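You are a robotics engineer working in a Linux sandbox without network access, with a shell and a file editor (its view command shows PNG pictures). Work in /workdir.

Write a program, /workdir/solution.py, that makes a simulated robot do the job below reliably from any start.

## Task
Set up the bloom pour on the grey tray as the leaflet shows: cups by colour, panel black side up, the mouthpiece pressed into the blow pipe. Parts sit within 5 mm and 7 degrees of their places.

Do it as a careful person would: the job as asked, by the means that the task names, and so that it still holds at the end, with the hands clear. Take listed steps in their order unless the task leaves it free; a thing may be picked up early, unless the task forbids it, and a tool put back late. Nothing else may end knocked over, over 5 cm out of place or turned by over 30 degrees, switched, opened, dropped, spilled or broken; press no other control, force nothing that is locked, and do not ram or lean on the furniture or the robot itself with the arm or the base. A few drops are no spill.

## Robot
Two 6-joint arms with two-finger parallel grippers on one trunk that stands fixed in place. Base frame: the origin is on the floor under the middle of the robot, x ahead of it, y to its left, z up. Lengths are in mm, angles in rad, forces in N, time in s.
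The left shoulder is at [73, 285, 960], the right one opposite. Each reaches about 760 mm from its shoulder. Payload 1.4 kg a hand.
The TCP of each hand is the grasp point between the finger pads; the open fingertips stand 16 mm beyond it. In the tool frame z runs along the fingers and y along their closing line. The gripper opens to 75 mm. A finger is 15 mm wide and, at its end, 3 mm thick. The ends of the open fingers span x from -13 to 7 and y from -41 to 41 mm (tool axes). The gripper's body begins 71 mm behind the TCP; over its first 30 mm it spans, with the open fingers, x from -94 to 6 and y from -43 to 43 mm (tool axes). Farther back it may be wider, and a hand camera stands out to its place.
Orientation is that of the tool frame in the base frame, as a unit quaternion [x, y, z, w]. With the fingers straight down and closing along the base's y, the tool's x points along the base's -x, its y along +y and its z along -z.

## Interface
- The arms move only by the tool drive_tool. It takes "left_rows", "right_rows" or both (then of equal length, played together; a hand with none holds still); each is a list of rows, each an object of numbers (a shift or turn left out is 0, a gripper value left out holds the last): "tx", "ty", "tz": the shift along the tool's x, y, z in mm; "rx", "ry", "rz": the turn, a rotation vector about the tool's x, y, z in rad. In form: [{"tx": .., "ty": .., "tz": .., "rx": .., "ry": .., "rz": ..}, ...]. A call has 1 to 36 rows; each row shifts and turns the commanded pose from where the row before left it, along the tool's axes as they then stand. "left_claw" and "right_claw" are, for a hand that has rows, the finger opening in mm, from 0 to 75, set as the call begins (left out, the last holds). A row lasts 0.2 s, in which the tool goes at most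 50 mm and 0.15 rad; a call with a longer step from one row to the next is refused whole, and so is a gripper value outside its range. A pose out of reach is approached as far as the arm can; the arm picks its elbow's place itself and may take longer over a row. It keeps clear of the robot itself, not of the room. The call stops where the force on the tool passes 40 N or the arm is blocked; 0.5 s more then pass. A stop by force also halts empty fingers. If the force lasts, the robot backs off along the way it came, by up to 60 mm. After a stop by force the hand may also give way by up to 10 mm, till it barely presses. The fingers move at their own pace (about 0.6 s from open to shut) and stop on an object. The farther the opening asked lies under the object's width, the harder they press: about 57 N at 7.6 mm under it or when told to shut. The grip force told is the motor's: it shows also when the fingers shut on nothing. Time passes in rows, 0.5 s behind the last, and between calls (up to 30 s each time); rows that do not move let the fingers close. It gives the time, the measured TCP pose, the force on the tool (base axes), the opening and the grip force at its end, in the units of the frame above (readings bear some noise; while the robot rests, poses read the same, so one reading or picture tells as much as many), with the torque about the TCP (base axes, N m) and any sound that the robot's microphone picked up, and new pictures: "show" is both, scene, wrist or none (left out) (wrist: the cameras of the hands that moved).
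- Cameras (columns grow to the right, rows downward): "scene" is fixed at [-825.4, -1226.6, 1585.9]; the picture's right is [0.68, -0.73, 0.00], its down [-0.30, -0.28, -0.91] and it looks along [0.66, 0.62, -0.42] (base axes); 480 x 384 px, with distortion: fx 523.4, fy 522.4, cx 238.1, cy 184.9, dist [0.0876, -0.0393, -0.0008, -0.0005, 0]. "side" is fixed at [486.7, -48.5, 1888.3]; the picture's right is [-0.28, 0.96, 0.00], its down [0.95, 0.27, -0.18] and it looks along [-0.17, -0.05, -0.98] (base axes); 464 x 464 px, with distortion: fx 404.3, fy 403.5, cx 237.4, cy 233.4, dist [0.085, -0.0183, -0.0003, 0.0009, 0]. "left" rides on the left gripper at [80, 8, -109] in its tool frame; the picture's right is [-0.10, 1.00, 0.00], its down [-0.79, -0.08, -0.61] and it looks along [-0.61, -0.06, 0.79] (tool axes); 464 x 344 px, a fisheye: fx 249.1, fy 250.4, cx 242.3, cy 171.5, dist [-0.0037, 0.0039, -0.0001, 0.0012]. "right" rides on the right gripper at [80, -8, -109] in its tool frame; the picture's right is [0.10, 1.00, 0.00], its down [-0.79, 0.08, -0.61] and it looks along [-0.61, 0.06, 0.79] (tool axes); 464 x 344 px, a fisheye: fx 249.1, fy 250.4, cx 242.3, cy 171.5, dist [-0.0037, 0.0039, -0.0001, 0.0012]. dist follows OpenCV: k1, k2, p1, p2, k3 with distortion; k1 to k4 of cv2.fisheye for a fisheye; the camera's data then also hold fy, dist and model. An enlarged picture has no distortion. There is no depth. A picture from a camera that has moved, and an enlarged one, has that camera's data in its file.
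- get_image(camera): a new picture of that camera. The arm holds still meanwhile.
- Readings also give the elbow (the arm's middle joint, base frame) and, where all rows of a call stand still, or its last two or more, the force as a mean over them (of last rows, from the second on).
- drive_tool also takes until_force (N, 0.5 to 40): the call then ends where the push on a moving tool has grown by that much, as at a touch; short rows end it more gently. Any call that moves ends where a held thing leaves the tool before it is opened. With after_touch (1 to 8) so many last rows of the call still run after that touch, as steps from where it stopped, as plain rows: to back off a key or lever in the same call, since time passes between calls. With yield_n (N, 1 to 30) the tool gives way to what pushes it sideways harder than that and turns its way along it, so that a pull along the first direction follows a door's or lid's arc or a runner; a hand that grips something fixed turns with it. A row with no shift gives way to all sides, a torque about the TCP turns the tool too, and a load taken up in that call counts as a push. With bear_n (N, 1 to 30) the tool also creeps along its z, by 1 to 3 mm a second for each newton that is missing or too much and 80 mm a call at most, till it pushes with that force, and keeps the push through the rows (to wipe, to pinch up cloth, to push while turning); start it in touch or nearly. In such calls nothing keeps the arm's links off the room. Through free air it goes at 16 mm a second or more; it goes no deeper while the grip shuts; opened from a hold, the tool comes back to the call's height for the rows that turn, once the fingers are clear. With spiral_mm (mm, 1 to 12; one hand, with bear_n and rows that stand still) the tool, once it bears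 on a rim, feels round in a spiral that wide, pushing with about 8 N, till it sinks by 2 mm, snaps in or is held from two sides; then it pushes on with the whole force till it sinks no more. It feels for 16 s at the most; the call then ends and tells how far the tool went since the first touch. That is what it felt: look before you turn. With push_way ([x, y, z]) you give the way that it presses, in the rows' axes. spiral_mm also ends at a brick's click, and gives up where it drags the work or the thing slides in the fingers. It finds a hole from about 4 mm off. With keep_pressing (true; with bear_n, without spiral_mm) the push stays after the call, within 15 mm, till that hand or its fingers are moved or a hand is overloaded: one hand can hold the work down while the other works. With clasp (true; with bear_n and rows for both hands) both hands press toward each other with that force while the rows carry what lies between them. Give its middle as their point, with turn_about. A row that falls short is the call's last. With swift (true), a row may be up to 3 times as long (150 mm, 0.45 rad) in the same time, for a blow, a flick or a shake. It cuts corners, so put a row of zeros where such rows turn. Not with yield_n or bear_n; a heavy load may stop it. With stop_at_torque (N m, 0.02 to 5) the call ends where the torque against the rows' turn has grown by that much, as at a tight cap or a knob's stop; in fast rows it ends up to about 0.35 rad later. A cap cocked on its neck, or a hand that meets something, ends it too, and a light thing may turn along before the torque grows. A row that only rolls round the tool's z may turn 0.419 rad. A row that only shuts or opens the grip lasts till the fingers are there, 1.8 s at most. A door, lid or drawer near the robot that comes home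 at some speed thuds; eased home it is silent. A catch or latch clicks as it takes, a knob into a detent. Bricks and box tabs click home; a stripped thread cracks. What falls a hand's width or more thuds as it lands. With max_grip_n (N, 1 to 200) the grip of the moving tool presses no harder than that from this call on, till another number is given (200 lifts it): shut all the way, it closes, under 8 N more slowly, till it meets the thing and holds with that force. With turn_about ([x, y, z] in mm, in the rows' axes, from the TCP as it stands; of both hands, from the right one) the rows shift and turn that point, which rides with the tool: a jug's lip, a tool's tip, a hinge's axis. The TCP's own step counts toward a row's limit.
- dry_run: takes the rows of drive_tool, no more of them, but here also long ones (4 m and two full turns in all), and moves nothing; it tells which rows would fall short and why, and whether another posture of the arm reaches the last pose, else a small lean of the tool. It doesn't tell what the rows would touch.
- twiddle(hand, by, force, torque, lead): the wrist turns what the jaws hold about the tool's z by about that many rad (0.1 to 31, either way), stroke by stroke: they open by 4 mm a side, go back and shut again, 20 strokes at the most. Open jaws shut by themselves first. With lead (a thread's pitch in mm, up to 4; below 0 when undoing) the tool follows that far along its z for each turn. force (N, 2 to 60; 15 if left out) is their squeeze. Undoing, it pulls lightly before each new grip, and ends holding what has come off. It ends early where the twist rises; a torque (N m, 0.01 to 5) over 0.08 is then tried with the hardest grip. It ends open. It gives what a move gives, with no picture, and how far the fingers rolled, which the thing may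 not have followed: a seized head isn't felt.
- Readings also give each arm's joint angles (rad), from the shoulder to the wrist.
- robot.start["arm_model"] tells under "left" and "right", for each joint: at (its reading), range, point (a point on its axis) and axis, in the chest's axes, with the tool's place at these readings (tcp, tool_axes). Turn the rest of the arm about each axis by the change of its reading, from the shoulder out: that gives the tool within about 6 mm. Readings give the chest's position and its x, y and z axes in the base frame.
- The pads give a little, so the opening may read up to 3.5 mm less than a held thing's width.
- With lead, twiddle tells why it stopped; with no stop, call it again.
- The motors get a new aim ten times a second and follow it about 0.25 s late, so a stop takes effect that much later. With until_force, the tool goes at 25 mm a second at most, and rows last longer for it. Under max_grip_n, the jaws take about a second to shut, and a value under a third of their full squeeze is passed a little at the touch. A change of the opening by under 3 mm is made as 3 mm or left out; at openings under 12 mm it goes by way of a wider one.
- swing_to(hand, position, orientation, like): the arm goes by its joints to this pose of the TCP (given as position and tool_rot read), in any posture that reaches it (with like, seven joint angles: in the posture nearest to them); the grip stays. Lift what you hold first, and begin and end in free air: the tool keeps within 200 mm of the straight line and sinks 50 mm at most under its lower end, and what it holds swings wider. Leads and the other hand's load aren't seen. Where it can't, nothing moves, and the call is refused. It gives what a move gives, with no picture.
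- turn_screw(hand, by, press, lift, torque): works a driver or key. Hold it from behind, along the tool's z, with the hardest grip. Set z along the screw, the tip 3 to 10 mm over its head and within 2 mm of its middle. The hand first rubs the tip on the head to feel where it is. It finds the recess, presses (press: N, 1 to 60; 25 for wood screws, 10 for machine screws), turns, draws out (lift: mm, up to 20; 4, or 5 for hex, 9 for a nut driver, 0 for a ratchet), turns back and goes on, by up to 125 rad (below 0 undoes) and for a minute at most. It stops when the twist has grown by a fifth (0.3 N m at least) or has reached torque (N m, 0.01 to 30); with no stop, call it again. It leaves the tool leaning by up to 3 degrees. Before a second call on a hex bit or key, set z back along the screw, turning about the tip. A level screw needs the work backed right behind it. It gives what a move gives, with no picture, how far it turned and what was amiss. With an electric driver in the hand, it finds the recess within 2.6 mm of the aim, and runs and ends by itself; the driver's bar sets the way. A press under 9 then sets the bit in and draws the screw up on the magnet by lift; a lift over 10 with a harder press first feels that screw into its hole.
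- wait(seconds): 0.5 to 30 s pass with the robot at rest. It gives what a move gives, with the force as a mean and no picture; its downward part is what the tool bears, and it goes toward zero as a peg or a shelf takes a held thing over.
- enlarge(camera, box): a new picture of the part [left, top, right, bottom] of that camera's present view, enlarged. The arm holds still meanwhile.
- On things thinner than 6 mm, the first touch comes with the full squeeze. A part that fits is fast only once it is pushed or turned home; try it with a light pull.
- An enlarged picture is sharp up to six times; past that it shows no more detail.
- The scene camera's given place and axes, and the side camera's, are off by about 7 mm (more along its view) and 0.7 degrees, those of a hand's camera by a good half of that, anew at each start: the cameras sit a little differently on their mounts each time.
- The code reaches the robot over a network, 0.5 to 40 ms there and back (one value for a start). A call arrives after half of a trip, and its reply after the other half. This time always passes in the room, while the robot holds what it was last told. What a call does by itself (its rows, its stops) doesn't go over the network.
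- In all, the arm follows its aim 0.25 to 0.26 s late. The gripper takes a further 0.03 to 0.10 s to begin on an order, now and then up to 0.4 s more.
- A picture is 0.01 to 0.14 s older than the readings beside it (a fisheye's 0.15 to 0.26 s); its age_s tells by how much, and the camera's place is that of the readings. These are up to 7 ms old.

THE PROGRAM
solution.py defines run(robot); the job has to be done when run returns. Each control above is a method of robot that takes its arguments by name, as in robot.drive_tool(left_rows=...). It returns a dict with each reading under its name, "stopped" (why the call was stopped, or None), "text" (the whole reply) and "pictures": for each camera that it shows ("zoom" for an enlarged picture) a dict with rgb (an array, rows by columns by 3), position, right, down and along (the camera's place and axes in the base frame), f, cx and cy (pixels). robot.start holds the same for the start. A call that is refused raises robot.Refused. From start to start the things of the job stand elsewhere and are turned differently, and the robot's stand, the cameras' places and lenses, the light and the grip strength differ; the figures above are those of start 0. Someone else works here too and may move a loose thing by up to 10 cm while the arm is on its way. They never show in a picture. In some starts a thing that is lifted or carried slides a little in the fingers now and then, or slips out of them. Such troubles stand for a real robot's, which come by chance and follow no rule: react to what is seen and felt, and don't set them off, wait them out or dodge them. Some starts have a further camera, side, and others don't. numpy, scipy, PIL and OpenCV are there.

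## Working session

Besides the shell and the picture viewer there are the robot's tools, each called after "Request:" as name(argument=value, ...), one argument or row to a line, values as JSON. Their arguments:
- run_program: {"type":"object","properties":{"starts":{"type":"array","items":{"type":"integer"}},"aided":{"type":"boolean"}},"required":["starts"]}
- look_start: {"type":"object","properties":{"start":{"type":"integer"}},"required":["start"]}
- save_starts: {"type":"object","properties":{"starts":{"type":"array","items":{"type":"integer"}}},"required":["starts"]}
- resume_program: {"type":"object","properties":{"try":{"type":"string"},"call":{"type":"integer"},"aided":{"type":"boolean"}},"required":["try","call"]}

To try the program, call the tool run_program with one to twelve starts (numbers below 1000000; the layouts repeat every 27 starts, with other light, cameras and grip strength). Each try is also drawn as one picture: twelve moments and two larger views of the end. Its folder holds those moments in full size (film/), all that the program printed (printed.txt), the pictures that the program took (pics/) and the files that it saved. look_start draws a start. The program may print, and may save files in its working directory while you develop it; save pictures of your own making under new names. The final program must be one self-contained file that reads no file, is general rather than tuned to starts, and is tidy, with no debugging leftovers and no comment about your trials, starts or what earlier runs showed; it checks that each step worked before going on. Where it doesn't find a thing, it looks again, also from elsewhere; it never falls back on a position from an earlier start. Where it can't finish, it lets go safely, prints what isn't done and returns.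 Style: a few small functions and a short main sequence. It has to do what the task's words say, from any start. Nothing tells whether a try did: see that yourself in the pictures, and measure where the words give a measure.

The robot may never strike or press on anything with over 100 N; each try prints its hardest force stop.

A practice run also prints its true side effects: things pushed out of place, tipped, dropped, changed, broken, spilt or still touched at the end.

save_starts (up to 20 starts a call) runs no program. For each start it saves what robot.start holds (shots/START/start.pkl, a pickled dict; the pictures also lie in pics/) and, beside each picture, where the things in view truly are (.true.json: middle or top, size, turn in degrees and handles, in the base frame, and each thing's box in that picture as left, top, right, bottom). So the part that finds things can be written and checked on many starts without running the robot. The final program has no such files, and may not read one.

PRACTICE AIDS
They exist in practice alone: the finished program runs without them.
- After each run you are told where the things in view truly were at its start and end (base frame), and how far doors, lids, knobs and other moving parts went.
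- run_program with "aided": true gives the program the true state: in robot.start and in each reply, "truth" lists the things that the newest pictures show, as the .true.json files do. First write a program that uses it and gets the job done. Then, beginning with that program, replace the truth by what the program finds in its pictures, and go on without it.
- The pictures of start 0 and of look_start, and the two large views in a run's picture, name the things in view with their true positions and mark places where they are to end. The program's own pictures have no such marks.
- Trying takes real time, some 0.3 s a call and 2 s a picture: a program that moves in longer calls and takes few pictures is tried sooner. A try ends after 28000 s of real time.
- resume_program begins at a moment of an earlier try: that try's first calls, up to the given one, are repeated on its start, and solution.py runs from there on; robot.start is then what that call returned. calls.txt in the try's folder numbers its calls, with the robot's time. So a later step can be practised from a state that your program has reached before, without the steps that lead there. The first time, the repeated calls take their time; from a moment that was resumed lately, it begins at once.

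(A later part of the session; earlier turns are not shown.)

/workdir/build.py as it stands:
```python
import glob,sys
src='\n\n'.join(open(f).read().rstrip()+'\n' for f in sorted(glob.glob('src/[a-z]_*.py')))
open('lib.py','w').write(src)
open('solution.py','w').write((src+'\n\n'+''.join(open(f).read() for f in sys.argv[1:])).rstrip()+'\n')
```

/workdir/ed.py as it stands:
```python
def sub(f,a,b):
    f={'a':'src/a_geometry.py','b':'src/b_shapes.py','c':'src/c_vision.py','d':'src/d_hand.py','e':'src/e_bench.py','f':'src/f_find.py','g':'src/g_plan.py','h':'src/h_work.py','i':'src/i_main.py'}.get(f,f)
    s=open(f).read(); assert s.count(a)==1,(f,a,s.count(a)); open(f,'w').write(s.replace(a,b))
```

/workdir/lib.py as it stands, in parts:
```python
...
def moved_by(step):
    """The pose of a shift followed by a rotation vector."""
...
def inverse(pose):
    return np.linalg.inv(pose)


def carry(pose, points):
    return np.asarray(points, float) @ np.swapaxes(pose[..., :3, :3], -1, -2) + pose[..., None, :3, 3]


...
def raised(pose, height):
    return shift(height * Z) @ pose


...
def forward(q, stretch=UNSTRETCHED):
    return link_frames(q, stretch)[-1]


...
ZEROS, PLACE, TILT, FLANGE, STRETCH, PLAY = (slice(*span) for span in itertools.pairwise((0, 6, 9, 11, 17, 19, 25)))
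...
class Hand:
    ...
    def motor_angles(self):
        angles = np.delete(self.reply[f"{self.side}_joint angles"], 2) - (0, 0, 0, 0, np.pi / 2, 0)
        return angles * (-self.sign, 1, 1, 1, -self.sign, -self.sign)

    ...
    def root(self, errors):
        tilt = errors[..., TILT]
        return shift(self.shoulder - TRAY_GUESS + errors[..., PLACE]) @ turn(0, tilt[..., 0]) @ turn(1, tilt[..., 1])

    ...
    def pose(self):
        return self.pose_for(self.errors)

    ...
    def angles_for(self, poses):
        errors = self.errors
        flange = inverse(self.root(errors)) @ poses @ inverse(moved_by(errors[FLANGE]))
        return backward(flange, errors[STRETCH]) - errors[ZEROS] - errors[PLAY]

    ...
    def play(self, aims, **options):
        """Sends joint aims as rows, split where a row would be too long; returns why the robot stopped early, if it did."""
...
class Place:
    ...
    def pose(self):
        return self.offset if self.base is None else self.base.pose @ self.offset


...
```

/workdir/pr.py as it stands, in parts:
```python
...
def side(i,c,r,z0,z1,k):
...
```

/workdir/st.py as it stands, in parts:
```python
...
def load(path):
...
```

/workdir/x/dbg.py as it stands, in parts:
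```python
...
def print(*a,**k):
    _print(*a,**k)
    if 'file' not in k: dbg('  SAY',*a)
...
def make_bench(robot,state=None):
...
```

Request:
run_program(
  starts=[0,13,2,5],
  aided=true,
)

```text
start 0: the program ran to its end; ended at 599 s after 335 calls; force stops 0; side effects: none; picture: runs/051_start0/film.png
truly, at the start (base frame, mm): stand pot middle [472.0, 236.0, 759.0], turned -101.0 degrees; stand pot middle [442.0, 362.0, 759.0], turned 180.0 degrees; primed oval panel middle [267.0, 302.0, 787.0], turned -90.0 degrees; mixing stick middle [483.0, -195.0, 794.0], turned 0.0 degrees; lidded black paint cup middle [292.0, -308.0, 754.0], turned -90.0 degrees; lidded white paint cup middle [220.0, -404.0, 754.0], turned -76.0 degrees; stand pot middle [387.0, -300.0, 759.0], turned -80.0 degrees; lidded pink paint cup middle [217.0, -308.0, 754.0], turned -90.0 degrees; mixing stick middle [483.0, -318.0, 794.0], turned 0.0 degrees; mixing stick middle [483.0, -236.0, 794.0], turned 0.0 degrees; lidded yellow paint cup middle [217.0, -228.0, 754.0], turned -90.0 degrees; mixing stick middle [483.0, -359.0, 794.0], turned 0.0 degrees; lidded purple paint cup middle [292.0, -228.0, 754.0], turned -90.0 degrees; activator bottle middle [326.0, -403.0, 771.0], turned -24.0 degrees; short blow pipe middle [377.0, -395.0, 802.0], turned 180.0 degrees; mixing stick middle [483.0, -277.0, 794.0], turned 0.0 degrees
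truly, at the end (base frame, mm): stand pot middle [275.0, 115.0, 769.0], turned -105.0 degrees; stand pot middle [313.0, 3.0, 778.0], turned -62.0 degrees; primed oval panel middle [267.0, 302.0, 787.0], turned -90.0 degrees; mixing stick middle [483.0, -195.0, 794.0], turned 0.0 degrees; lidded black paint cup middle [292.0, -308.0, 754.0], turned -90.0 degrees; lidded white paint cup middle [220.0, -404.0, 754.0], turned -76.0 degrees; stand pot middle [387.0, -300.0, 759.0], turned -80.0 degrees; lidded pink paint cup middle [217.0, -308.0, 754.0], turned -90.0 degrees; mixing stick middle [483.0, -318.0, 794.0], turned 0.0 degrees; mixing stick middle [483.0, -236.0, 794.0], turned 0.0 degrees; lidded yellow paint cup middle [217.0, -228.0, 754.0], turned -90.0 degrees; mixing stick middle [483.0, -359.0, 794.0], turned 0.0 degrees; lidded purple paint cup middle [292.0, -228.0, 754.0], turned -90.0 degrees; activator bottle middle [326.0, -403.0, 771.0], turned -24.0 degrees; short blow pipe middle [377.0, -395.0, 802.0], turned 180.0 degrees; mixing stick middle [483.0, -277.0, 794.0], turned 0.0 degrees
0 16 0,0,26y-0t0q1.7 1,-0,25y-0t1q2.0 0,1,26y-1t1q1.5 0,1,26y-0t1q1.6
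15 17 1,0,23y-15t0q1.6 2,-0,24y15t0q1.7 2,0,23y14t0q2.1 2,1,24y15t1q2.3
15 7 2,-0,24y15t0q1.1 2,-0,24y15t0q1.2 3,-0,25y15t0q0.8 2,-1,24y-15t1q0.3
Lost('the pot was not found again')
0 9 -0,1,27y0t0q2.7 2,0,26y0t13q3.1 0,0,26y1t9q2.2 7,-1,23y1t43q2.4
Lost('the pot was not found again')
{0: [25, 0], 15: [24, 1]}

start 13: the program ran to its end; ended at 467 s after 262 calls; force stops 0; side effects: none; picture: runs/051_start13/film.png
truly, at the start (base frame, mm): stand pot middle [442.0, 287.0, 759.0], turned -130.0 degrees; stand pot middle [442.0, 412.0, 759.0], turned 180.0 degrees; primed oval panel middle [267.0, 352.0, 787.0], turned -90.0 degrees; mixing stick middle [483.0, -145.0, 794.0], turned 0.0 degrees; lidded black paint cup middle [292.0, -258.0, 754.0], turned -90.0 degrees; lidded white paint cup middle [217.0, -338.0, 754.0], turned -90.0 degrees; stand pot middle [387.0, -250.0, 759.0], turned -80.0 degrees; lidded pink paint cup middle [217.0, -258.0, 754.0], turned -90.0 degrees; mixing stick middle [483.0, -268.0, 794.0], turned 0.0 degrees; mixing stick middle [483.0, -186.0, 794.0], turned 0.0 degrees; lidded yellow paint cup middle [217.0, -178.0, 754.0], turned -90.0 degrees; mixing stick middle [483.0, -309.0, 794.0], turned 0.0 degrees; lidded purple paint cup middle [292.0, -178.0, 754.0], turned -90.0 degrees; activator bottle middle [292.0, -338.0, 771.0], turned -90.0 degrees; short blow pipe middle [377.0, -345.0, 802.0], turned 180.0 degrees; mixing stick middle [483.0, -227.0, 794.0], turned 0.0 degrees
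truly, at the end (base frame, mm): stand pot middle [336.0, 27.0, 770.0], turned -129.0 degrees; stand pot middle [340.0, 123.0, 771.0], turned -169.0 degrees; primed oval panel middle [267.0, 352.0, 787.0], turned -90.0 degrees; mixing stick middle [483.0, -145.0, 794.0], turned 0.0 degrees; lidded black paint cup middle [292.0, -258.0, 754.0], turned -90.0 degrees; lidded white paint cup middle [217.0, -338.0, 754.0], turned -90.0 degrees; stand pot middle [387.0, -250.0, 759.0], turned -80.0 degrees; lidded pink paint cup middle [217.0, -258.0, 754.0], turned -90.0 degrees; mixing stick middle [483.0, -268.0, 794.0], turned 0.0 degrees; mixing stick middle [483.0, -186.0, 794.0], turned 0.0 degrees; lidded yellow paint cup middle [217.0, -178.0, 754.0], turned -90.0 degrees; mixing stick middle [483.0, -309.0, 794.0], turned 0.0 degrees; lidded purple paint cup middle [292.0, -178.0, 754.0], turned -90.0 degrees; activator bottle middle [292.0, -338.0, 771.0], turned -90.0 degrees; short blow pipe middle [377.0, -345.0, 802.0], turned 180.0 degrees; mixing stick middle [483.0, -227.0, 794.0], turned 0.0 degrees
0 17 1,0,26y-0t0q1.5 1,0,25y-0t0q2.0 0,1,25y0t0q1.9 0,-0,26y-0t1q2.1
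0 24 1,-1,24y-0t1q2.7 2,-1,24y1t1q2.5 1,-1,23y1t0q2.8 2,-1,24y0t1q2.9
15 11 2,-1,18y-14t1q1.1 3,-1,18y-14t0q1.0 LOST -53,-26,58y-11t9q0.1
Lost('the pot was not found again')
0 2 -1,-0,25y-0t0q2.1 -1,-0,25y-0t0q2.1 1,-0,25y-0t0q2.4 -1,-0,24y0t0q2.1
NoWay('the left arm was stopped: out of reach')
{0: [43, 0], 15: [10, 1]}

start 2: the program ran to its end; ended at 510 s after 444 calls; force stops 0; side effects: none; picture: runs/051_start2/film.png
truly, at the start (base frame, mm): stand pot middle [442.0, 287.0, 759.0], turned -130.0 degrees; stand pot middle [442.0, 412.0, 759.0], turned 180.0 degrees; primed oval panel middle [267.0, 352.0, 787.0], turned -90.0 degrees; mixing stick middle [483.0, -145.0, 794.0], turned 0.0 degrees; lidded black paint cup middle [292.0, -258.0, 754.0], turned -90.0 degrees; lidded white paint cup middle [217.0, -338.0, 754.0], turned -90.0 degrees; stand pot middle [387.0, -250.0, 759.0], turned -80.0 degrees; lidded pink paint cup middle [195.0, -246.0, 754.0], turned -167.0 degrees; mixing stick middle [483.0, -268.0, 794.0], turned 0.0 degrees; mixing stick middle [483.0, -186.0, 794.0], turned 0.0 degrees; lidded yellow paint cup middle [217.0, -178.0, 754.0], turned -90.0 degrees; mixing stick middle [483.0, -309.0, 794.0], turned 0.0 degrees; lidded purple paint cup middle [292.0, -178.0, 754.0], turned -90.0 degrees; activator bottle middle [322.0, -367.0, 771.0], turned -68.0 degrees; short blow pipe middle [377.0, -345.0, 802.0], turned 180.0 degrees; mixing stick middle [483.0, -227.0, 794.0], turned 0.0 degrees
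truly, at the end (base frame, mm): stand pot middle [302.0, 66.0, 774.0], turned -130.0 degrees; stand pot middle [442.0, 412.0, 759.0], turned 180.0 degrees; primed oval panel middle [267.0, 352.0, 787.0], turned -90.0 degrees; mixing stick middle [483.0, -145.0, 794.0], turned 0.0 degrees; lidded black paint cup middle [292.0, -258.0, 754.0], turned -90.0 degrees; lidded white paint cup middle [217.0, -338.0, 754.0], turned -90.0 degrees; stand pot middle [387.0, -250.0, 759.0], turned -80.0 degrees; lidded pink paint cup middle [195.0, -246.0, 754.0], turned -167.0 degrees; mixing stick middle [483.0, -268.0, 794.0], turned 0.0 degrees; mixing stick middle [483.0, -186.0, 794.0], turned 0.0 degrees; lidded yellow paint cup middle [217.0, -178.0, 754.0], turned -90.0 degrees; mixing stick middle [483.0, -309.0, 794.0], turned 0.0 degrees; lidded purple paint cup middle [292.0, -178.0, 754.0], turned -90.0 degrees; activator bottle middle [322.0, -367.0, 771.0], turned -68.0 degrees; short blow pipe middle [377.0, -345.0, 802.0], turned 180.0 degrees; mixing stick middle [483.0, -227.0, 794.0], turned 0.0 degrees
0 19 2,-0,25y-0t0q1.6 1,0,26y0t0q1.9 0,-0,25y-0t1q2.3 1,1,25y-0t1q2.2
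{0: [19, 0]}

start 5: the program ran to its end; ended at 552 s after 390 calls; force stops 0; side effects: none; picture: runs/051_start5/film.png
truly, at the start (base frame, mm): stand pot middle [427.0, 244.0, 759.0], turned 14.0 degrees; stand pot middle [442.0, 362.0, 759.0], turned 180.0 degrees; primed oval panel middle [267.0, 302.0, 787.0], turned -90.0 degrees; mixing stick middle [483.0, -195.0, 794.0], turned 0.0 degrees; lidded black paint cup middle [292.0, -308.0, 754.0], turned -90.0 degrees; lidded white paint cup middle [213.0, -409.0, 754.0], turned -137.0 degrees; stand pot middle [387.0, -300.0, 759.0], turned -80.0 degrees; lidded pink paint cup middle [217.0, -308.0, 754.0], turned -90.0 degrees; mixing stick middle [483.0, -318.0, 794.0], turned 0.0 degrees; mixing stick middle [483.0, -236.0, 794.0], turned 0.0 degrees; lidded yellow paint cup middle [217.0, -228.0, 754.0], turned -90.0 degrees; mixing stick middle [483.0, -359.0, 794.0], turned 0.0 degrees; lidded purple paint cup middle [292.0, -228.0, 754.0], turned -90.0 degrees; activator bottle middle [291.0, -404.0, 771.0], turned -168.0 degrees; short blow pipe middle [377.0, -395.0, 802.0], turned -180.0 degrees; mixing stick middle [483.0, -277.0, 794.0], turned 0.0 degrees
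truly, at the end (base frame, mm): stand pot middle [302.0, 17.0, 774.0], turned 13.0 degrees; stand pot middle [442.0, 362.0, 759.0], turned -180.0 degrees; primed oval panel middle [267.0, 302.0, 787.0], turned -90.0 degrees; mixing stick middle [483.0, -195.0, 794.0], turned 0.0 degrees; lidded black paint cup middle [292.0, -308.0, 754.0], turned -90.0 degrees; lidded white paint cup middle [213.0, -409.0, 754.0], turned -137.0 degrees; stand pot middle [387.0, -300.0, 759.0], turned -80.0 degrees; lidded pink paint cup middle [217.0, -308.0, 754.0], turned -90.0 degrees; mixing stick middle [483.0, -318.0, 794.0], turned 0.0 degrees; mixing stick middle [483.0, -236.0, 794.0], turned 0.0 degrees; lidded yellow paint cup middle [217.0, -228.0, 754.0], turned -90.0 degrees; mixing stick middle [483.0, -359.0, 794.0], turned 0.0 degrees; lidded purple paint cup middle [292.0, -228.0, 754.0], turned -90.0 degrees; activator bottle middle [291.0, -404.0, 771.0], turned -168.0 degrees; short blow pipe middle [377.0, -395.0, 802.0], turned -180.0 degrees; mixing stick middle [483.0, -277.0, 794.0], turned 0.0 degrees
0 22 1,-0,27y-0t0q2.6 1,0,25y-0t0q3.1 2,-0,26y0t0q3.0 2,0,27y1t1q2.5
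{0: [22, 0]}
```

```bash
cd /workdir; grep -h "  E " runs/051_start0/dbg.txt runs/051_start13/dbg.txt runs/051_start2/dbg.txt | cut -c1-480; grep -h "took\|STOP" runs/051_start0/dbg.txt runs/051_start13/dbg.txt | cut -c1-70
```

```text
  E 0 0,0,26y-0t0q1.7 1,0,25y0t0q2.2 1,-0,25y-0t1q1.9 0,0,25y-1t0q1.5 1,1,25y-1t1q1.2 1,-1,25y-1t1q1.5 0,0,25y-0t1q1.7 1,-0,25y-0t0q1.8 1,1,25y-1t1q2.0 1,0,25y-0t0q1.5 2,0,25y-1t0q1.5 1,1,26y-0t0q1.6 0,-0,26y-1t0q2.2 1,0,25y0t1q1.3 1,-0,25y-0t1q2.0 0,1,26y-1t1q1.5 0,1,26y-0t1q1.6
  E 15 1,0,23y-15t0q1.6 2,-0,24y15t1q1.9 3,-1,24y15t0q1.4 2,-0,24y-15t0q1.9 2,-1,24y15t0q2.1 3,-1,25y15t1q1.1 2,-0,23y14t0q1.8 2,-1,23y15t0q2.3 2,-1,23y-15t1q1.6 2,-0,24y15t0q1.8 3,0,24y14t0q1.9 3,-1,24y-15t0q1.6 2,-1,23y15t0q2.6 3,-0,24y15t1q1.3 2,0,23y15t1q1.7 2,-0,24y15t0q1.7 2,0,23y14t0q2.1 2,1,24y15t1q2.3
  E 15 2,-0,24y15t0q1.1 3,-1,24y15t0q1.1 2,-1,25y-15t1q0.7 2,-1,24y-14t0q1.1 3,-0,25y14t1q1.2 2,-0,24y15t0q1.2 3,-0,25y15t0q0.8 2,-1,24y-15t1q0.3
  E 0 -0,1,27y0t0q2.7 0,0,26y0t0q3.0 -1,-0,26y-0t1q3.1 -1,0,26y0t1q2.1 2,0,25y0t12q2.1 3,0,25y1t12q2.0 3,0,26y1t13q2.5 2,0,26y0t13q3.1 0,0,26y1t9q2.2 7,-1,23y1t43q2.4
  E 0 1,0,26y-0t0q1.5 2,1,25y0t1q2.0 0,0,25y-0t0q1.8 -0,0,24y0t0q2.1 -0,0,26y0t0q2.0 1,1,26y0t0q2.4 -0,0,26y0t1q1.7 0,1,25y1t1q1.9 -0,0,25y0t0q1.9 0,-0,25y-0t0q1.8 -0,2,26y0t1q2.6 1,0,25y0t0q1.6 0,0,25y0t0q1.7 0,1,26y0t0q1.5 2,0,25y-0t0q2.2 1,0,25y-0t0q2.0 0,1,25y0t0q1.9 0,-0,26y-0t1q2.1
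  E 0 1,-1,24y-0t1q2.7 2,-0,24y1t0q2.9 2,-1,24y-0t1q2.8 2,-2,24y1t0q2.9 2,-1,25y0t1q2.3 2,-0,23y0t0q3.1 2,1,24y1t1q3.3 1,-2,23y1t0q3.0 1,-1,25y-0t1q2.6 1,-1,24y0t0q2.6 2,-1,25y0t1q3.1 1,-1,24y-0t0q3.3 2,-1,24y1t1q3.0 2,-1,24y0t0q2.6 1,-0,24y1t1q3.0 2,-1,24y-0t0q3.2 2,0,24y0t1q3.2 2,-1,24y1t0q3.4 1,0,24y0t1q2.8 2,-2,24y1t0q3.0 1,-1,24y0t1q3.1 1,-0,24y0t0q3.1 2,-1,24y1t1q2.5 1,-1,23y1t0q2.8 2,-1,24y0t1q2.9
  E 15 2,-1,18y-14t1q1.1 3,-2,18y-15t1q1.7 3,-1,19y-14t1q1.2 3,-1,18y-15t1q1.6 3,-1,19y-14t1q1.3 3,-1,18y-15t0q0.7 2,-1,18y-15t0q1.2 2,-0,18y-15t1q1.8 3,1,19y-15t1q0.8 3,-1,18y-14t0q1.0 LOST -53,-26,58y-11t9q0.1
  E 0 -1,-0,25y-0t0q2.1 1,-0,25y-0t0q2.4 -1,-0,24y0t0q2.1
  E 0 2,-0,25y-0t0q1.6 2,-0,25y0t0q1.4 3,0,25y0t0q2.1 0,1,26y-0t1q2.3 1,-0,25y0t0q2.2 -0,0,25y-0t0q1.5 1,1,25y0t0q1.8 1,-0,25y-0t0q2.2 0,0,25y-0t0q2.1 2,0,25y-0t0q1.9 0,0,25y-1t1q1.5 1,0,25y0t0q2.0 1,-0,25y0t0q2.0 0,0,24y0t0q1.9 1,0,25y-0t1q1.8 2,-0,25y0t0q1.7 0,0,25y-0t1q1.9 1,0,26y0t0q1.9 0,-0,25y-0t1q2.3 1,1,25y-0t1q2.2
  took 65.2 2.3N z 56
   STOP 125 stopped in row 3 (left hand): the held thing left the tool
  took 63.3 1.5N z 69
   STOP 201 stopped in row 3 (left hand): the held thing left the tool
  took 63.7 1.3N z 70
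   STOP 259 stopped in row 3 (left hand): the held thing left the tool
  took 64.3 2.2N z 57
   STOP 272 stopped in row 12 (left hand): the held thing left the too
   STOP 278 stopped in row 6 (left hand): the held thing left the tool
   STOP 281 stopped in row 15 (left hand): the held thing left the too
  took 65.1 2.0N z 56
   STOP 117 stopped in row 3 (left hand): the held thing left the tool
  took 64.0 3.1N z 70
  took 64.4 1.3N z 65
   STOP 204 stopped in row 5 (left hand): the held thing left the tool
  took 65.5 2.0N z 56
   STOP 262 stopped (left hand): the held thing left the tool; the com
```

```bash
cd /workdir && cat > x/s7.py <<'EOF'
RUN,CALL,VAR='050_start0',450,'same'
def run(robot):
    M=pickle.load(open(f'/workdir/runs/{RUN}/moves.pkl','rb')); m=[m for m in M if m['call']==CALL][0]
    f=max((f for f in glob.glob(f'/workdir/runs/{RUN}/state*.pkl') if int(f.split('state')[1][:-4])<CALL),key=lambda f:int(f.split('state')[1][:-4]))
    now=robot.start; b=make_bench(robot,f); h=b.hands[m['side']=='right']; h.reply=now; h.angles=h.motor_angles(); A=m['aims']; h.aim=A[0]
    o=np.r_[np.round((np.array([47.7,73.1])-b.hands[1].errors[PLACE][:2])/50)*50+(342.3,-3.1),729]
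    def tell(tag):
        T=robot.get_image(camera='scene')['truth']; x=min((x for x in T if 'pot' in x['name']),key=lambda x:np.linalg.norm(h.pose[:3,3]+o-x['centre']))
        print(tag,f"t{h.reply['time_s']:.1f}",h.pose[:3,3],'rel',carry(inverse(h.pose),[np.array(x['centre'])-o])[0],x['yaw'],x.get('tilt'),h.gap,h.squeeze,(h.reply['stopped'] or '')[8:18]); return h.reply['stopped']
    tell('start')
    if VAR=='same': h.play(list(A[1:])); tell('end')
    if VAR=='steps':
        for k in range(1,16):
            h.play([A[k]])
            if tell(k): break
    if VAR=='wait':
        h.reply=robot.wait(seconds=8); tell('waited'); h.play(list(A[1:])); tell('end')
    if VAR=='high':
        up=[h.angles_for(raised(h.root(h.errors)@forward(a+h.errors[ZEROS],h.errors[STRETCH])@moved_by(h.errors[FLANGE]),min(40,14*k))) for k,a in enumerate(A)]
        h.play(up[1:]); tell('end')
import glob
EOF
python build.py x/dbg.py x/s7.py; sed -n 449,451p runs/050_start0/calls.txt | cut -c1-150
```

```text
449 532.5 s drive_tool
450 536.6 s drive_tool
451 537.4 s swing_to
```

Request:
resume_program(
  try="050_start0",
  call=449,
  aided=true,
)

```text
start 0: the program ran to its end; ended at 537 s after 4 calls; force stops 0; side effects: none; picture: runs/052_start0/film.png
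truly, at the start (base frame, mm): stand pot middle [472.0, 236.0, 759.0], turned -101.0 degrees; stand pot middle [442.0, 362.0, 759.0], turned 180.0 degrees; primed oval panel middle [267.0, 302.0, 787.0], turned -90.0 degrees; mixing stick middle [483.0, -195.0, 794.0], turned 0.0 degrees; lidded black paint cup middle [292.0, -308.0, 754.0], turned -90.0 degrees; lidded white paint cup middle [220.0, -404.0, 754.0], turned -76.0 degrees; stand pot middle [387.0, -300.0, 759.0], turned -80.0 degrees; lidded pink paint cup middle [217.0, -308.0, 754.0], turned -90.0 degrees; mixing stick middle [483.0, -318.0, 794.0], turned 0.0 degrees; mixing stick middle [483.0, -236.0, 794.0], turned 0.0 degrees; lidded yellow paint cup middle [217.0, -228.0, 754.0], turned -90.0 degrees; mixing stick middle [483.0, -359.0, 794.0], turned 0.0 degrees; lidded purple paint cup middle [292.0, -228.0, 754.0], turned -90.0 degrees; activator bottle middle [326.0, -403.0, 771.0], turned -24.0 degrees; short blow pipe middle [377.0, -395.0, 802.0], turned 180.0 degrees; mixing stick middle [483.0, -277.0, 794.0], turned 0.0 degrees
truly, at the end (base frame, mm): stand pot middle [371.0, 119.0, 784.0], turned -71.0 degrees; stand pot middle [442.0, 362.0, 759.0], turned 180.0 degrees; primed oval panel middle [267.0, 302.0, 787.0], turned -90.0 degrees; mixing stick middle [483.0, -195.0, 794.0], turned 0.0 degrees; lidded black paint cup middle [455.0, 123.0, 759.0], turned -90.0 degrees; lidded white paint cup middle [454.0, 61.0, 759.0], turned 89.0 degrees; stand pot middle [387.0, -300.0, 759.0], turned -80.0 degrees; lidded pink paint cup middle [454.0, -66.0, 759.0], turned 90.0 degrees; mixing stick middle [483.0, -318.0, 794.0], turned 0.0 degrees; mixing stick middle [483.0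, -236.0, 794.0], turned 0.0 degrees; lidded yellow paint cup middle [453.0, -129.0, 759.0], turned -89.0 degrees; mixing stick middle [483.0, -359.0, 794.0], turned 0.0 degrees; lidded purple paint cup middle [453.0, -4.0, 759.0], turned -90.0 degrees; activator bottle middle [378.0, 125.0, 776.0], turned 19.0 degrees; short blow pipe middle [377.0, -395.0, 802.0], turned 180.0 degrees; mixing stick middle [483.0, -277.0, 794.0], turned 0.0 degrees
start t532.5 [130.8 237.9  90.3] rel [ 1.2 -2.2 24.3] -101.0 0 64.4 3.1 
end t536.5 [ 37.4  55.8 158.3] rel [ 61.4  28.1 102.9] -71.0 31 64.0 0.0
```

```bash
cd /workdir && sed -i "s/^RUN,CALL,VAR=.*/RUN,CALL,VAR='050_start0',450,'steps'/" x/s7.py && python build.py x/dbg.py x/s7.py
```

```text
(no output)
```

Request:
resume_program(
  try="050_start0",
  call=449,
  aided=true,
)

```text
start 0: the program ran to its end; ended at 546 s after 32 calls; force stops 0; side effects: none; picture: runs/053_start0/film.png
truly, at the start (base frame, mm): stand pot middle [472.0, 236.0, 759.0], turned -101.0 degrees; stand pot middle [442.0, 362.0, 759.0], turned 180.0 degrees; primed oval panel middle [267.0, 302.0, 787.0], turned -90.0 degrees; mixing stick middle [483.0, -195.0, 794.0], turned 0.0 degrees; lidded black paint cup middle [292.0, -308.0, 754.0], turned -90.0 degrees; lidded white paint cup middle [220.0, -404.0, 754.0], turned -76.0 degrees; stand pot middle [387.0, -300.0, 759.0], turned -80.0 degrees; lidded pink paint cup middle [217.0, -308.0, 754.0], turned -90.0 degrees; mixing stick middle [483.0, -318.0, 794.0], turned 0.0 degrees; mixing stick middle [483.0, -236.0, 794.0], turned 0.0 degrees; lidded yellow paint cup middle [217.0, -228.0, 754.0], turned -90.0 degrees; mixing stick middle [483.0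, -359.0, 794.0], turned 0.0 degrees; lidded purple paint cup middle [292.0, -228.0, 754.0], turned -90.0 degrees; activator bottle middle [326.0, -403.0, 771.0], turned -24.0 degrees; short blow pipe middle [377.0, -395.0, 802.0], turned 180.0 degrees; mixing stick middle [483.0, -277.0, 794.0], turned 0.0 degrees
truly, at the end (base frame, mm): stand pot middle [423.0, 287.0, 759.0], turned 117.0 degrees; stand pot middle [444.0, 365.0, 759.0], turned 180.0 degrees; primed oval panel middle [267.0, 302.0, 787.0], turned -90.0 degrees; mixing stick middle [483.0, -195.0, 794.0], turned 0.0 degrees; lidded black paint cup middle [455.0, 123.0, 759.0], turned -90.0 degrees; lidded white paint cup middle [454.0, 61.0, 759.0], turned 89.0 degrees; stand pot middle [387.0, -300.0, 759.0], turned -80.0 degrees; lidded pink paint cup middle [454.0, -66.0, 759.0], turned 90.0 degrees; mixing stick middle [483.0, -318.0, 794.0], turned 0.0 degrees; mixing stick middle [483.0, -236.0, 794.0], turned 0.0 degrees; lidded yellow paint cup middle [453.0, -129.0, 759.0], turned -89.0 degrees; mixing stick middle [483.0, -359.0, 794.0], turned 0.0 degrees; lidded purple paint cup middle [453.0, -4.0, 759.0], turned -90.0 degrees; activator bottle middle [378.0, 125.0, 776.0], turned 19.0 degrees; short blow pipe middle [377.0, -395.0, 802.0], turned 180.0 degrees; mixing stick middle [483.0, -277.0, 794.0], turned 0.0 degrees
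start t532.5 [130.8 237.9  90.3] rel [ 1.2 -2.2 24.3] -101.0 0 64.4 3.1 
1 t533.3 [133.9 237.  111.5] rel [ 1.2 -1.6 23.5] -101.0 1 64.4 1.8 
2 t534.1 [133.5 237.  133.7] rel [ 1.2 -2.2 23.6] -101.0 1 64.4 2.9 
3 t534.8 [135.7 236.3 157.3] rel [ 2.  -1.5 23.2] -101.0 1 64.4 2.6 
4 t535.5 [120.6 212.1 158.1] rel [ 1.1 -3.9 25.1] -98.0 0 64.4 2.3 
5 t536.3 [104.8 184.6 156.6] rel [ 0.7 -1.9 23.6] -92.0 0 64.4 2.0 
6 t538.5 [ 92.2 154.5 163. ] rel [136.2  17.5 131.7] 117.0 180 64.0 0.1 
7 t539.2 [ 77.6 131.7 161.8] rel [152.2  47.  130.7] 117.0 180 64.0 0.0 
8 t540.0 [ 65.4 105.8 160.6] rel [167.3  81.7 128.9] 117.0 180 64.0 0.0 
9 t540.9 [ 49.   76.2 161.1] rel [174.7 128.3 130.2] 117.0 180 64.0 0.1 
10 t541.7 [ 35.7  52.1 161. ] rel [177.2 166.  129.9] 117.0 180 64.0 0.1 
11 t542.6 [ 22.1  23.3 161. ] rel [172.8 212.4 129.6] 117.0 180 64.0 0.0 
12 t543.4 [ 12.2   0.1 160.7] rel [167.8 247.1 129. ] 117.0 180 64.0 0.0 
13 t544.1 [  4.7   2.5 138.6] rel [150.1 255.3 111.9] 117.0 180 64.0 0.0 
14 t544.8 [  5.3   1.9 114.4] rel [151.  255.9  87.2] 117.0 180 64.0 0.0 
15 t545.6 [ 5.9  1.  90.2] rel [152.5 256.1  63.1] 117.0 180 64.0 0.0
```

```bash
cd /workdir && sed -i "s/^RUN,CALL,VAR=.*/RUN,CALL,VAR='050_start0',450,'high'/" x/s7.py && python build.py x/dbg.py x/s7.py; python -c "
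import json,glob;d=json.load(open(glob.glob('shots/0/pics/*side.true.json')[0]));print([x for x in (d if isinstance(d,list) else d['things']) if 'bottle' in x['name'] or 'pot' in x['name']][:4])"
```

```text
[{'name': 'stand pot', 'centre': [472.0, 236.0, 759.0], 'size': [95.0, 95.0, 61.0], 'yaw': -101.0, 'tilt': 0, 'foot_top_z': [729.0, 790.0], 'box': [317, 310, 352, 344]}, {'name': 'stand pot', 'centre': [442.0, 362.0, 759.0], 'size': [95.0, 95.0, 61.0], 'yaw': 180.0, 'tilt': 0, 'foot_top_z': [729.0, 790.0], 'box': [364, 312, 401, 347]}, {'name': 'stand pot', 'centre': [387.0, -300.0, 759.0], 'size': [95.0, 95.0, 61.0], 'yaw': -80.0, 'tilt': 0, 'foot_top_z': [729.0, 790.0], 'box': [144, 229, 178, 261]}, {'name': 'activator bottle', 'centre': [326.0, -403.0, 771.0], 'size': [28.0, 28.0, 84.0], 'yaw': -24.0, 'tilt': 0, 'foot_top_z': [729.0, 813.0], 'box': [124, 207, 139, 220]}]
```

Request:
resume_program(
  try="050_start0",
  call=449,
  aided=true,
)

```text
start 0: the program ran to its end; ended at 537 s after 3 calls; force stops 0; side effects: bs pot1 is still touched; picture: runs/054_start0/film.png
truly, at the start (base frame, mm): stand pot middle [472.0, 236.0, 759.0], turned -101.0 degrees; stand pot middle [442.0, 362.0, 759.0], turned 180.0 degrees; primed oval panel middle [267.0, 302.0, 787.0], turned -90.0 degrees; mixing stick middle [483.0, -195.0, 794.0], turned 0.0 degrees; lidded black paint cup middle [292.0, -308.0, 754.0], turned -90.0 degrees; lidded white paint cup middle [220.0, -404.0, 754.0], turned -76.0 degrees; stand pot middle [387.0, -300.0, 759.0], turned -80.0 degrees; lidded pink paint cup middle [217.0, -308.0, 754.0], turned -90.0 degrees; mixing stick middle [483.0, -318.0, 794.0], turned 0.0 degrees; mixing stick middle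 [483.0, -236.0, 794.0], turned 0.0 degrees; lidded yellow paint cup middle [217.0, -228.0, 754.0], turned -90.0 degrees; mixing stick middle [483.0, -359.0, 794.0], turned 0.0 degrees; lidded purple paint cup middle [292.0, -228.0, 754.0], turned -90.0 degrees; activator bottle middle [326.0, -403.0, 771.0], turned -24.0 degrees; short blow pipe middle [377.0, -395.0, 802.0], turned 180.0 degrees; mixing stick middle [483.0, -277.0, 794.0], turned 0.0 degrees
truly, at the end (base frame, mm): stand pot middle [346.0, -2.0, 832.0], turned -54.0 degrees; stand pot middle [442.0, 362.0, 759.0], turned 180.0 degrees; primed oval panel middle [267.0, 302.0, 787.0], turned -90.0 degrees; mixing stick middle [483.0, -195.0, 794.0], turned 0.0 degrees; lidded black paint cup middle [455.0, 123.0, 759.0], turned -90.0 degrees; lidded white paint cup middle [454.0, 61.0, 759.0], turned 89.0 degrees; stand pot middle [387.0, -300.0, 759.0], turned -80.0 degrees; lidded pink paint cup middle [454.0, -66.0, 759.0], turned 90.0 degrees; mixing stick middle [483.0, -318.0, 794.0], turned 0.0 degrees; mixing stick middle [483.0, -236.0, 794.0], turned 0.0 degrees; lidded yellow paint cup middle [453.0, -129.0, 759.0], turned -89.0 degrees; mixing stick middle [483.0, -359.0, 794.0], turned 0.0 degrees; lidded purple paint cup middle [453.0, -4.0, 759.0], turned -90.0 degrees; activator bottle middle [378.0, 125.0, 776.0], turned 19.0 degrees; short blow pipe middle [377.0, -395.0, 802.0], turned 180.0 degrees; mixing stick middle [483.0, -277.0, 794.0], turned 0.0 degrees
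start t532.5 [130.8 237.9  90.3] rel [ 1.2 -2.2 24.3] -101.0 0 64.4 3.1 
end t536.6 [  6.1   0.2 126.6] rel [ 2.4 -1.1 23.6] -54.0 0 64.4 2.3
```

```bash
cd /workdir && python - <<'EOF'
from ed import sub
sub('x/s7.py',"""    if VAR=='wait':""","""    if VAR=='fine':
        h.play(list(A[1:6])); tell(5)
        for k,a in enumerate(np.linspace(A[5],A[8],19)[1:]):
            h.play([a]); robot.get_image(camera='left')
            if tell(k) or h.squeeze<0.5: break
    if VAR=='wait':""")
EOF
sed -i "s/^RUN,CALL,VAR=.*/RUN,CALL,VAR='050_start0',450,'fine'/" x/s7.py && python build.py x/dbg.py x/s7.py
```

```text
(no output)
```

Request:
resume_program(
  try="050_start0",
  call=449,
  aided=true,
)

```text
start 0: the program ran to its end; ended at 548 s after 57 calls; force stops 0; side effects: bs pot1 is still touched; picture: runs/055_start0/film.png
truly, at the start (base frame, mm): stand pot middle [472.0, 236.0, 759.0], turned -101.0 degrees; stand pot middle [442.0, 362.0, 759.0], turned 180.0 degrees; primed oval panel middle [267.0, 302.0, 787.0], turned -90.0 degrees; mixing stick middle [483.0, -195.0, 794.0], turned 0.0 degrees; lidded black paint cup middle [292.0, -308.0, 754.0], turned -90.0 degrees; lidded white paint cup middle [220.0, -404.0, 754.0], turned -76.0 degrees; stand pot middle [387.0, -300.0, 759.0], turned -80.0 degrees; lidded pink paint cup middle [217.0, -308.0, 754.0], turned -90.0 degrees; mixing stick middle [483.0, -318.0, 794.0], turned 0.0 degrees; mixing stick middle [483.0, -236.0, 794.0], turned 0.0 degrees; lidded yellow paint cup middle [217.0, -228.0, 754.0], turned -90.0 degrees; mixing stick middle [483.0, -359.0, 794.0], turned 0.0 degrees; lidded purple paint cup middle [292.0, -228.0, 754.0], turned -90.0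 degrees; activator bottle middle [326.0, -403.0, 771.0], turned -24.0 degrees; short blow pipe middle [377.0, -395.0, 802.0], turned 180.0 degrees; mixing stick middle [483.0, -277.0, 794.0], turned 0.0 degrees
truly, at the end (base frame, mm): stand pot middle [405.0, 104.0, 867.0], turned -75.0 degrees; stand pot middle [442.0, 362.0, 759.0], turned 180.0 degrees; primed oval panel middle [267.0, 302.0, 787.0], turned -90.0 degrees; mixing stick middle [483.0, -195.0, 794.0], turned 0.0 degrees; lidded black paint cup middle [455.0, 123.0, 759.0], turned -90.0 degrees; lidded white paint cup middle [454.0, 61.0, 759.0], turned 89.0 degrees; stand pot middle [387.0, -300.0, 759.0], turned -80.0 degrees; lidded pink paint cup middle [454.0, -66.0, 759.0], turned 90.0 degrees; mixing stick middle [483.0, -318.0, 794.0], turned 0.0 degrees; mixing stick middle [483.0, -236.0, 794.0], turned 0.0 degrees; lidded yellow paint cup middle [453.0, -129.0, 759.0], turned -89.0 degrees; mixing stick middle [483.0, -359.0, 794.0], turned 0.0 degrees; lidded purple paint cup middle [453.0, -4.0, 759.0], turned -90.0 degrees; activator bottle middle [378.0, 125.0, 776.0], turned 19.0 degrees; short blow pipe middle [377.0, -395.0, 802.0], turned 180.0 degrees; mixing stick middle [483.0, -277.0, 794.0], turned 0.0 degrees
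start t532.5 [130.8 237.9  90.3] rel [ 1.2 -2.2 24.3] -101.0 0 64.4 3.1 
5 t534.1 [105.2 183.4 155.8] rel [-0.9 -2.6 23.8] -93.0 0 64.4 1.9 
0 t534.8 [101.6 180.4 155.8] rel [ 1.  -0.8 23.8] -90.0 0 64.4 2.5 
1 t535.5 [ 99.5 176.8 155.7] rel [ 1.7 -1.6 22.7] -89.0 0 64.4 2.6 
2 t536.4 [ 96.8 172.5 156.2] rel [ 1.9 -0.8 23.2] -88.0 0 64.4 2.5 
3 t537.1 [ 95.1 168.3 156.6] rel [ 2.2 -1.  23.6] -87.0 0 64.4 2.6 
4 t537.9 [ 92.9 163.7 157.3] rel [ 1.8 -1.  22.3] -86.0 0 64.4 2.0 
5 t538.6 [ 91.9 159.  159.9] rel [ 1.8 -2.1 22.9] -85.0 1 64.4 2.3 
6 t539.4 [ 89.1 154.6 159.8] rel [ 2.3 -2.1 22.8] -84.0 1 64.4 1.7 
7 t540.1 [ 86.6 150.6 159.8] rel [ 2.1 -1.6 22.8] -83.0 1 64.4 2.2 
8 t540.9 [ 86.5 144.5 163.7] rel [ 1.4 -1.9 22.7] -83.0 1 64.4 1.9 
9 t541.6 [ 84.  139.9 163.9] rel [ 1.8 -1.1 22.8] -82.0 1 64.4 2.7 
10 t542.4 [ 81.1 136.1 164. ] rel [ 1.7 -1.3 22.9] -81.0 1 64.4 2.2 
11 t543.1 [ 78.9 132.3 163.6] rel [ 2.7 -1.7 23.6] -80.0 1 64.4 2.3 
12 t543.9 [ 74.5 126.4 162. ] rel [ 2.1 -0.3 22.9] -79.0 1 64.4 2.6 
13 t544.7 [ 72.6 123.  162.4] rel [ 2.9 -1.2 23.3] -78.0 1 64.4 2.2 
14 t545.4 [ 71.5 116.6 162. ] rel [ 2.  -0.4 23. ] -77.0 1 64.4 1.7 
15 t546.2 [ 69.1 113.6 162.4] rel [ 2.2 -0.9 23.4] -76.0 0 64.4 2.9 
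16 t546.9 [ 66.5 110.1 161.1] rel [ 2.7 -1.  23. ] -76.0 0 64.4 2.6 
17 t547.8 [ 64.5 105.5 161.2] rel [ 2.4 -1.1 23.2] -75.0 0 64.4 1.9
```

```bash
cd /workdir && python - <<'EOF'
from ed import sub
sub('x/s7.py',"""    if VAR=='wait':""","""    if VAR=='passes':
        W=[h.root(h.errors)@forward(a+h.errors[ZEROS],h.errors[STRETCH])@moved_by(h.errors[FLANGE]) for a in A]; out=[]
        for k,div in enumerate([3]*8+[1]*14):
            idx=np.arange(0,12.01,1/div); idx=idx[::-1] if k%2 else idx
            S=[np.array([np.interp(i,range(len(A)),A[:,j]) for j in range(6)]) for i in idx[1:]]
            s=h.play(S); out.append(f"{div}:{h.squeeze}"+('S' if s else ''))
            if s or k in(7,21): tell(k)
            if s and h.squeeze<0.5: break
        print(*out)
    if VAR=='wait':""")
EOF
sed -i "s/^RUN,CALL,VAR=.*/RUN,CALL,VAR='050_start0',450,'passes'/" x/s7.py && python build.py x/dbg.py x/s7.py; python - <<'EOF'
import pickle,numpy as np
np.set_printoptions(precision=0,suppress=True,linewidth=200)
for r,c in(('050_start0',450),('050_start13',635)):
    m=[m for m in pickle.load(open(f'/workdir/runs/{r}/moves.pkl','rb')) if m['call']==c][0]; print(np.diff(m['aims'],axis=0)[:13].T*1000)
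EOF
```

```text
[[   3.    2.    0.  -81.  -66.  -65.  -64.  -62.  -60.  -58.  -56.  -54.   -0.]
 [ -28.  -28.  -21.   -7.   -0.   45.   13.   19.   25.   32.   38.   46.   13.]
 [ -40.  -50.  -61.   46.    2.  -41.  -20.  -31.  -41.  -53.  -65.  -79.  103.]
 [  69.   78.   82.  -28.   -2.   23.    7.   11.   16.   21.   27.   33. -105.]
 [  -0.   -0.   -0.   -2.   -2.   -3.   -3.   -3.   -3.   -1.   -0.   -0.   -0.]
 [   3.    3.    3. -175. -159. -158. -156. -155. -153. -151. -148. -146.   -0.]]
[[ -22.  -19.  -20.  -22.  -63.  -70.  -77.  -83.  -90.  -96. -100. -103. -103.]
 [ -71.  -74.  -73.  -73.  -64.  -57.  -51.  -43.  -35.  -27.  -17.   -7.   28.]
 [ 111.   71.   65.   59.  100.   87.   74.   62.   50.   37.   25.   12.  -13.]
 [  -9.   10.   10.   15.  -57.  -29.  -23.  -18.  -14.  -11.   -8.   -6.   -4.]
 [   2.    2.    2.    2.    8.    1.    1.    1.    1.    1.    1.    1.    1.]
 [  98.   84.   83.   82.  -67.  -53.  -60.  -67.  -73.  -79.  -83.  -86.  -86.]]
```

Request:
resume_program(
  try="050_start0",
  call=449,
  aided=true,
)

```text
start 0: the program ran to its end; ended at 570 s after 8 calls; force stops 0; side effects: none; picture: runs/056_start0/film.png
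truly, at the start (base frame, mm): stand pot middle [472.0, 236.0, 759.0], turned -101.0 degrees; stand pot middle [442.0, 362.0, 759.0], turned 180.0 degrees; primed oval panel middle [267.0, 302.0, 787.0], turned -90.0 degrees; mixing stick middle [483.0, -195.0, 794.0], turned 0.0 degrees; lidded black paint cup middle [292.0, -308.0, 754.0], turned -90.0 degrees; lidded white paint cup middle [220.0, -404.0, 754.0], turned -76.0 degrees; stand pot middle [387.0, -300.0, 759.0], turned -80.0 degrees; lidded pink paint cup middle [217.0, -308.0, 754.0], turned -90.0 degrees; mixing stick middle [483.0, -318.0, 794.0], turned 0.0 degrees; mixing stick middle [483.0, -236.0, 794.0], turned 0.0 degrees; lidded yellow paint cup middle [217.0, -228.0, 754.0], turned -90.0 degrees; mixing stick middle [483.0, -359.0, 794.0], turned 0.0 degrees; lidded purple paint cup middle [292.0, -228.0, 754.0], turned -90.0 degrees; activator bottle middle [326.0, -403.0, 771.0], turned -24.0 degrees; short blow pipe middle [377.0, -395.0, 802.0], turned 180.0 degrees; mixing stick middle [483.0, -277.0, 794.0], turned 0.0 degrees
truly, at the end (base frame, mm): stand pot middle [575.0, 245.0, 756.0], turned 106.0 degrees; stand pot middle [442.0, 362.0, 759.0], turned 180.0 degrees; primed oval panel middle [267.0, 302.0, 787.0], turned -90.0 degrees; mixing stick middle [483.0, -195.0, 794.0], turned 0.0 degrees; lidded black paint cup middle [455.0, 123.0, 759.0], turned -90.0 degrees; lidded white paint cup middle [454.0, 61.0, 759.0], turned 89.0 degrees; stand pot middle [387.0, -300.0, 759.0], turned -80.0 degrees; lidded pink paint cup middle [454.0, -66.0, 759.0], turned 90.0 degrees; mixing stick middle [483.0, -318.0, 794.0], turned 0.0 degrees; mixing stick middle [483.0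, -236.0, 794.0], turned 0.0 degrees; lidded yellow paint cup middle [453.0, -129.0, 759.0], turned -89.0 degrees; mixing stick middle [483.0, -359.0, 794.0], turned 0.0 degrees; lidded purple paint cup middle [453.0, -4.0, 759.0], turned -90.0 degrees; activator bottle middle [378.0, 125.0, 776.0], turned 19.0 degrees; short blow pipe middle [377.0, -395.0, 802.0], turned 180.0 degrees; mixing stick middle [483.0, -277.0, 794.0], turned 0.0 degrees
start t532.5 [130.8 237.9  90.3] rel [ 1.2 -2.2 24.3] -101.0 0 64.4 3.1 
4 t569.7 [ 76.2 129.7 161.4] rel [ 62.6 185.2 135.5] 106.0 107 64.0 0.0 
3:1.8 3:2.5 3:2.3 3:2.8 3:0.0S
```

```bash
cd /workdir && python - <<'EOF'
from ed import sub
sub('x/s7.py',"""    if VAR=='wait':""","""    if VAR=='factors':
        W=[h.root(h.errors)@forward(a+h.errors[ZEROS],h.errors[STRETCH])@moved_by(h.errors[FLANGE]) for a in A]; out=[]
        h.play(list(A[1:4]))
        for name,dz,roll,n in PLAN:
            S=[h.angles_for(raised(w,dz))+np.r_[0,0,0,0,0,roll] for w in W[3:13]]
            h.play(list(np.linspace(h.aim,S[0],6)[1:]))
            for k in range(n):
                s=h.play(S[-2::-1] if k%2 else S[1:]); out.append(f"{name}{h.squeeze}"+('S' if s else ''))
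                if s and h.squeeze<0.5: tell(k); print(h.reply['text'][-200:]); print(*out); return
        print(*out)
    if VAR=='wait':""")
sub('x/s7.py',"def run(robot):","PLAN=[('a',40,0,16),('b',0,0.25,16),('c',0,0,16)]\ndef run(robot):")
EOF
sed -i "s/^RUN,CALL,VAR=.*/RUN,CALL,VAR='050_start0',450,'factors'/" x/s7.py && python build.py x/dbg.py x/s7.py
```

```text
(no output)
```

Request:
resume_program(
  try="050_start0",
  call=449,
  aided=true,
)

```text
start 0: the program ran to its end; ended at 571 s after 20 calls; force stops 0; side effects: none; picture: runs/057_start0/film.png
truly, at the start (base frame, mm): stand pot middle [472.0, 236.0, 759.0], turned -101.0 degrees; stand pot middle [442.0, 362.0, 759.0], turned 180.0 degrees; primed oval panel middle [267.0, 302.0, 787.0], turned -90.0 degrees; mixing stick middle [483.0, -195.0, 794.0], turned 0.0 degrees; lidded black paint cup middle [292.0, -308.0, 754.0], turned -90.0 degrees; lidded white paint cup middle [220.0, -404.0, 754.0], turned -76.0 degrees; stand pot middle [387.0, -300.0, 759.0], turned -80.0 degrees; lidded pink paint cup middle [217.0, -308.0, 754.0], turned -90.0 degrees; mixing stick middle [483.0, -318.0, 794.0], turned 0.0 degrees; mixing stick middle [483.0, -236.0, 794.0], turned 0.0 degrees; lidded yellow paint cup middle [217.0, -228.0, 754.0], turned -90.0 degrees; mixing stick middle [483.0, -359.0, 794.0], turned 0.0 degrees; lidded purple paint cup middle [292.0, -228.0, 754.0], turned -90.0 degrees; activator bottle middle [326.0, -403.0, 771.0], turned -24.0 degrees; short blow pipe middle [377.0, -395.0, 802.0], turned 180.0 degrees; mixing stick middle [483.0, -277.0, 794.0], turned 0.0 degrees
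truly, at the end (base frame, mm): stand pot middle [454.0, 286.0, 759.0], turned 128.0 degrees; stand pot middle [442.0, 366.0, 759.0], turned 178.0 degrees; primed oval panel middle [267.0, 302.0, 787.0], turned -90.0 degrees; mixing stick middle [483.0, -195.0, 794.0], turned 0.0 degrees; lidded black paint cup middle [455.0, 123.0, 759.0], turned -90.0 degrees; lidded white paint cup middle [454.0, 61.0, 759.0], turned 89.0 degrees; stand pot middle [387.0, -300.0, 759.0], turned -80.0 degrees; lidded pink paint cup middle [454.0, -66.0, 759.0], turned 90.0 degrees; mixing stick middle [483.0, -318.0, 794.0], turned 0.0 degrees; mixing stick middle [483.0, -236.0, 794.0], turned 0.0 degrees; lidded yellow paint cup middle [453.0, -129.0, 759.0], turned -89.0 degrees; mixing stick middle [483.0, -359.0, 794.0], turned 0.0 degrees; lidded purple paint cup middle [453.0, -4.0, 759.0], turned -90.0 degrees; activator bottle middle [378.0, 125.0, 776.0], turned 19.0 degrees; short blow pipe middle [377.0, -395.0, 802.0], turned 180.0 degrees; mixing stick middle [483.0, -277.0, 794.0], turned 0.0 degrees
start t532.5 [130.8 237.9  90.3] rel [ 1.2 -2.2 24.3] -101.0 0 64.4 3.1 
14 t571.1 [ 59.8  97.6 201.6] rel [154.6 124.6 171.4] 128.0 180 64.0 0.0 
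t_joint angles: [-0.017, -0.429, 0.0, 1.997, 1.061, 1.534, 0.035]
right_elbow: [-30.1, -297.9, 1200.0]
chest position: [0.0, 0.1, 960.0]
chest axes: [[1.0, 0.0, 0.0], [0.0, 1.0, 0.0], [0.0, 0.0, 1.0]]
a2.6 a2.7 a2.3 a2.0 a2.9 a2.3 a2.7 a2.4 a2.2 a2.3 a2.6 a2.3 a2.2 a2.7 a0.0S
```

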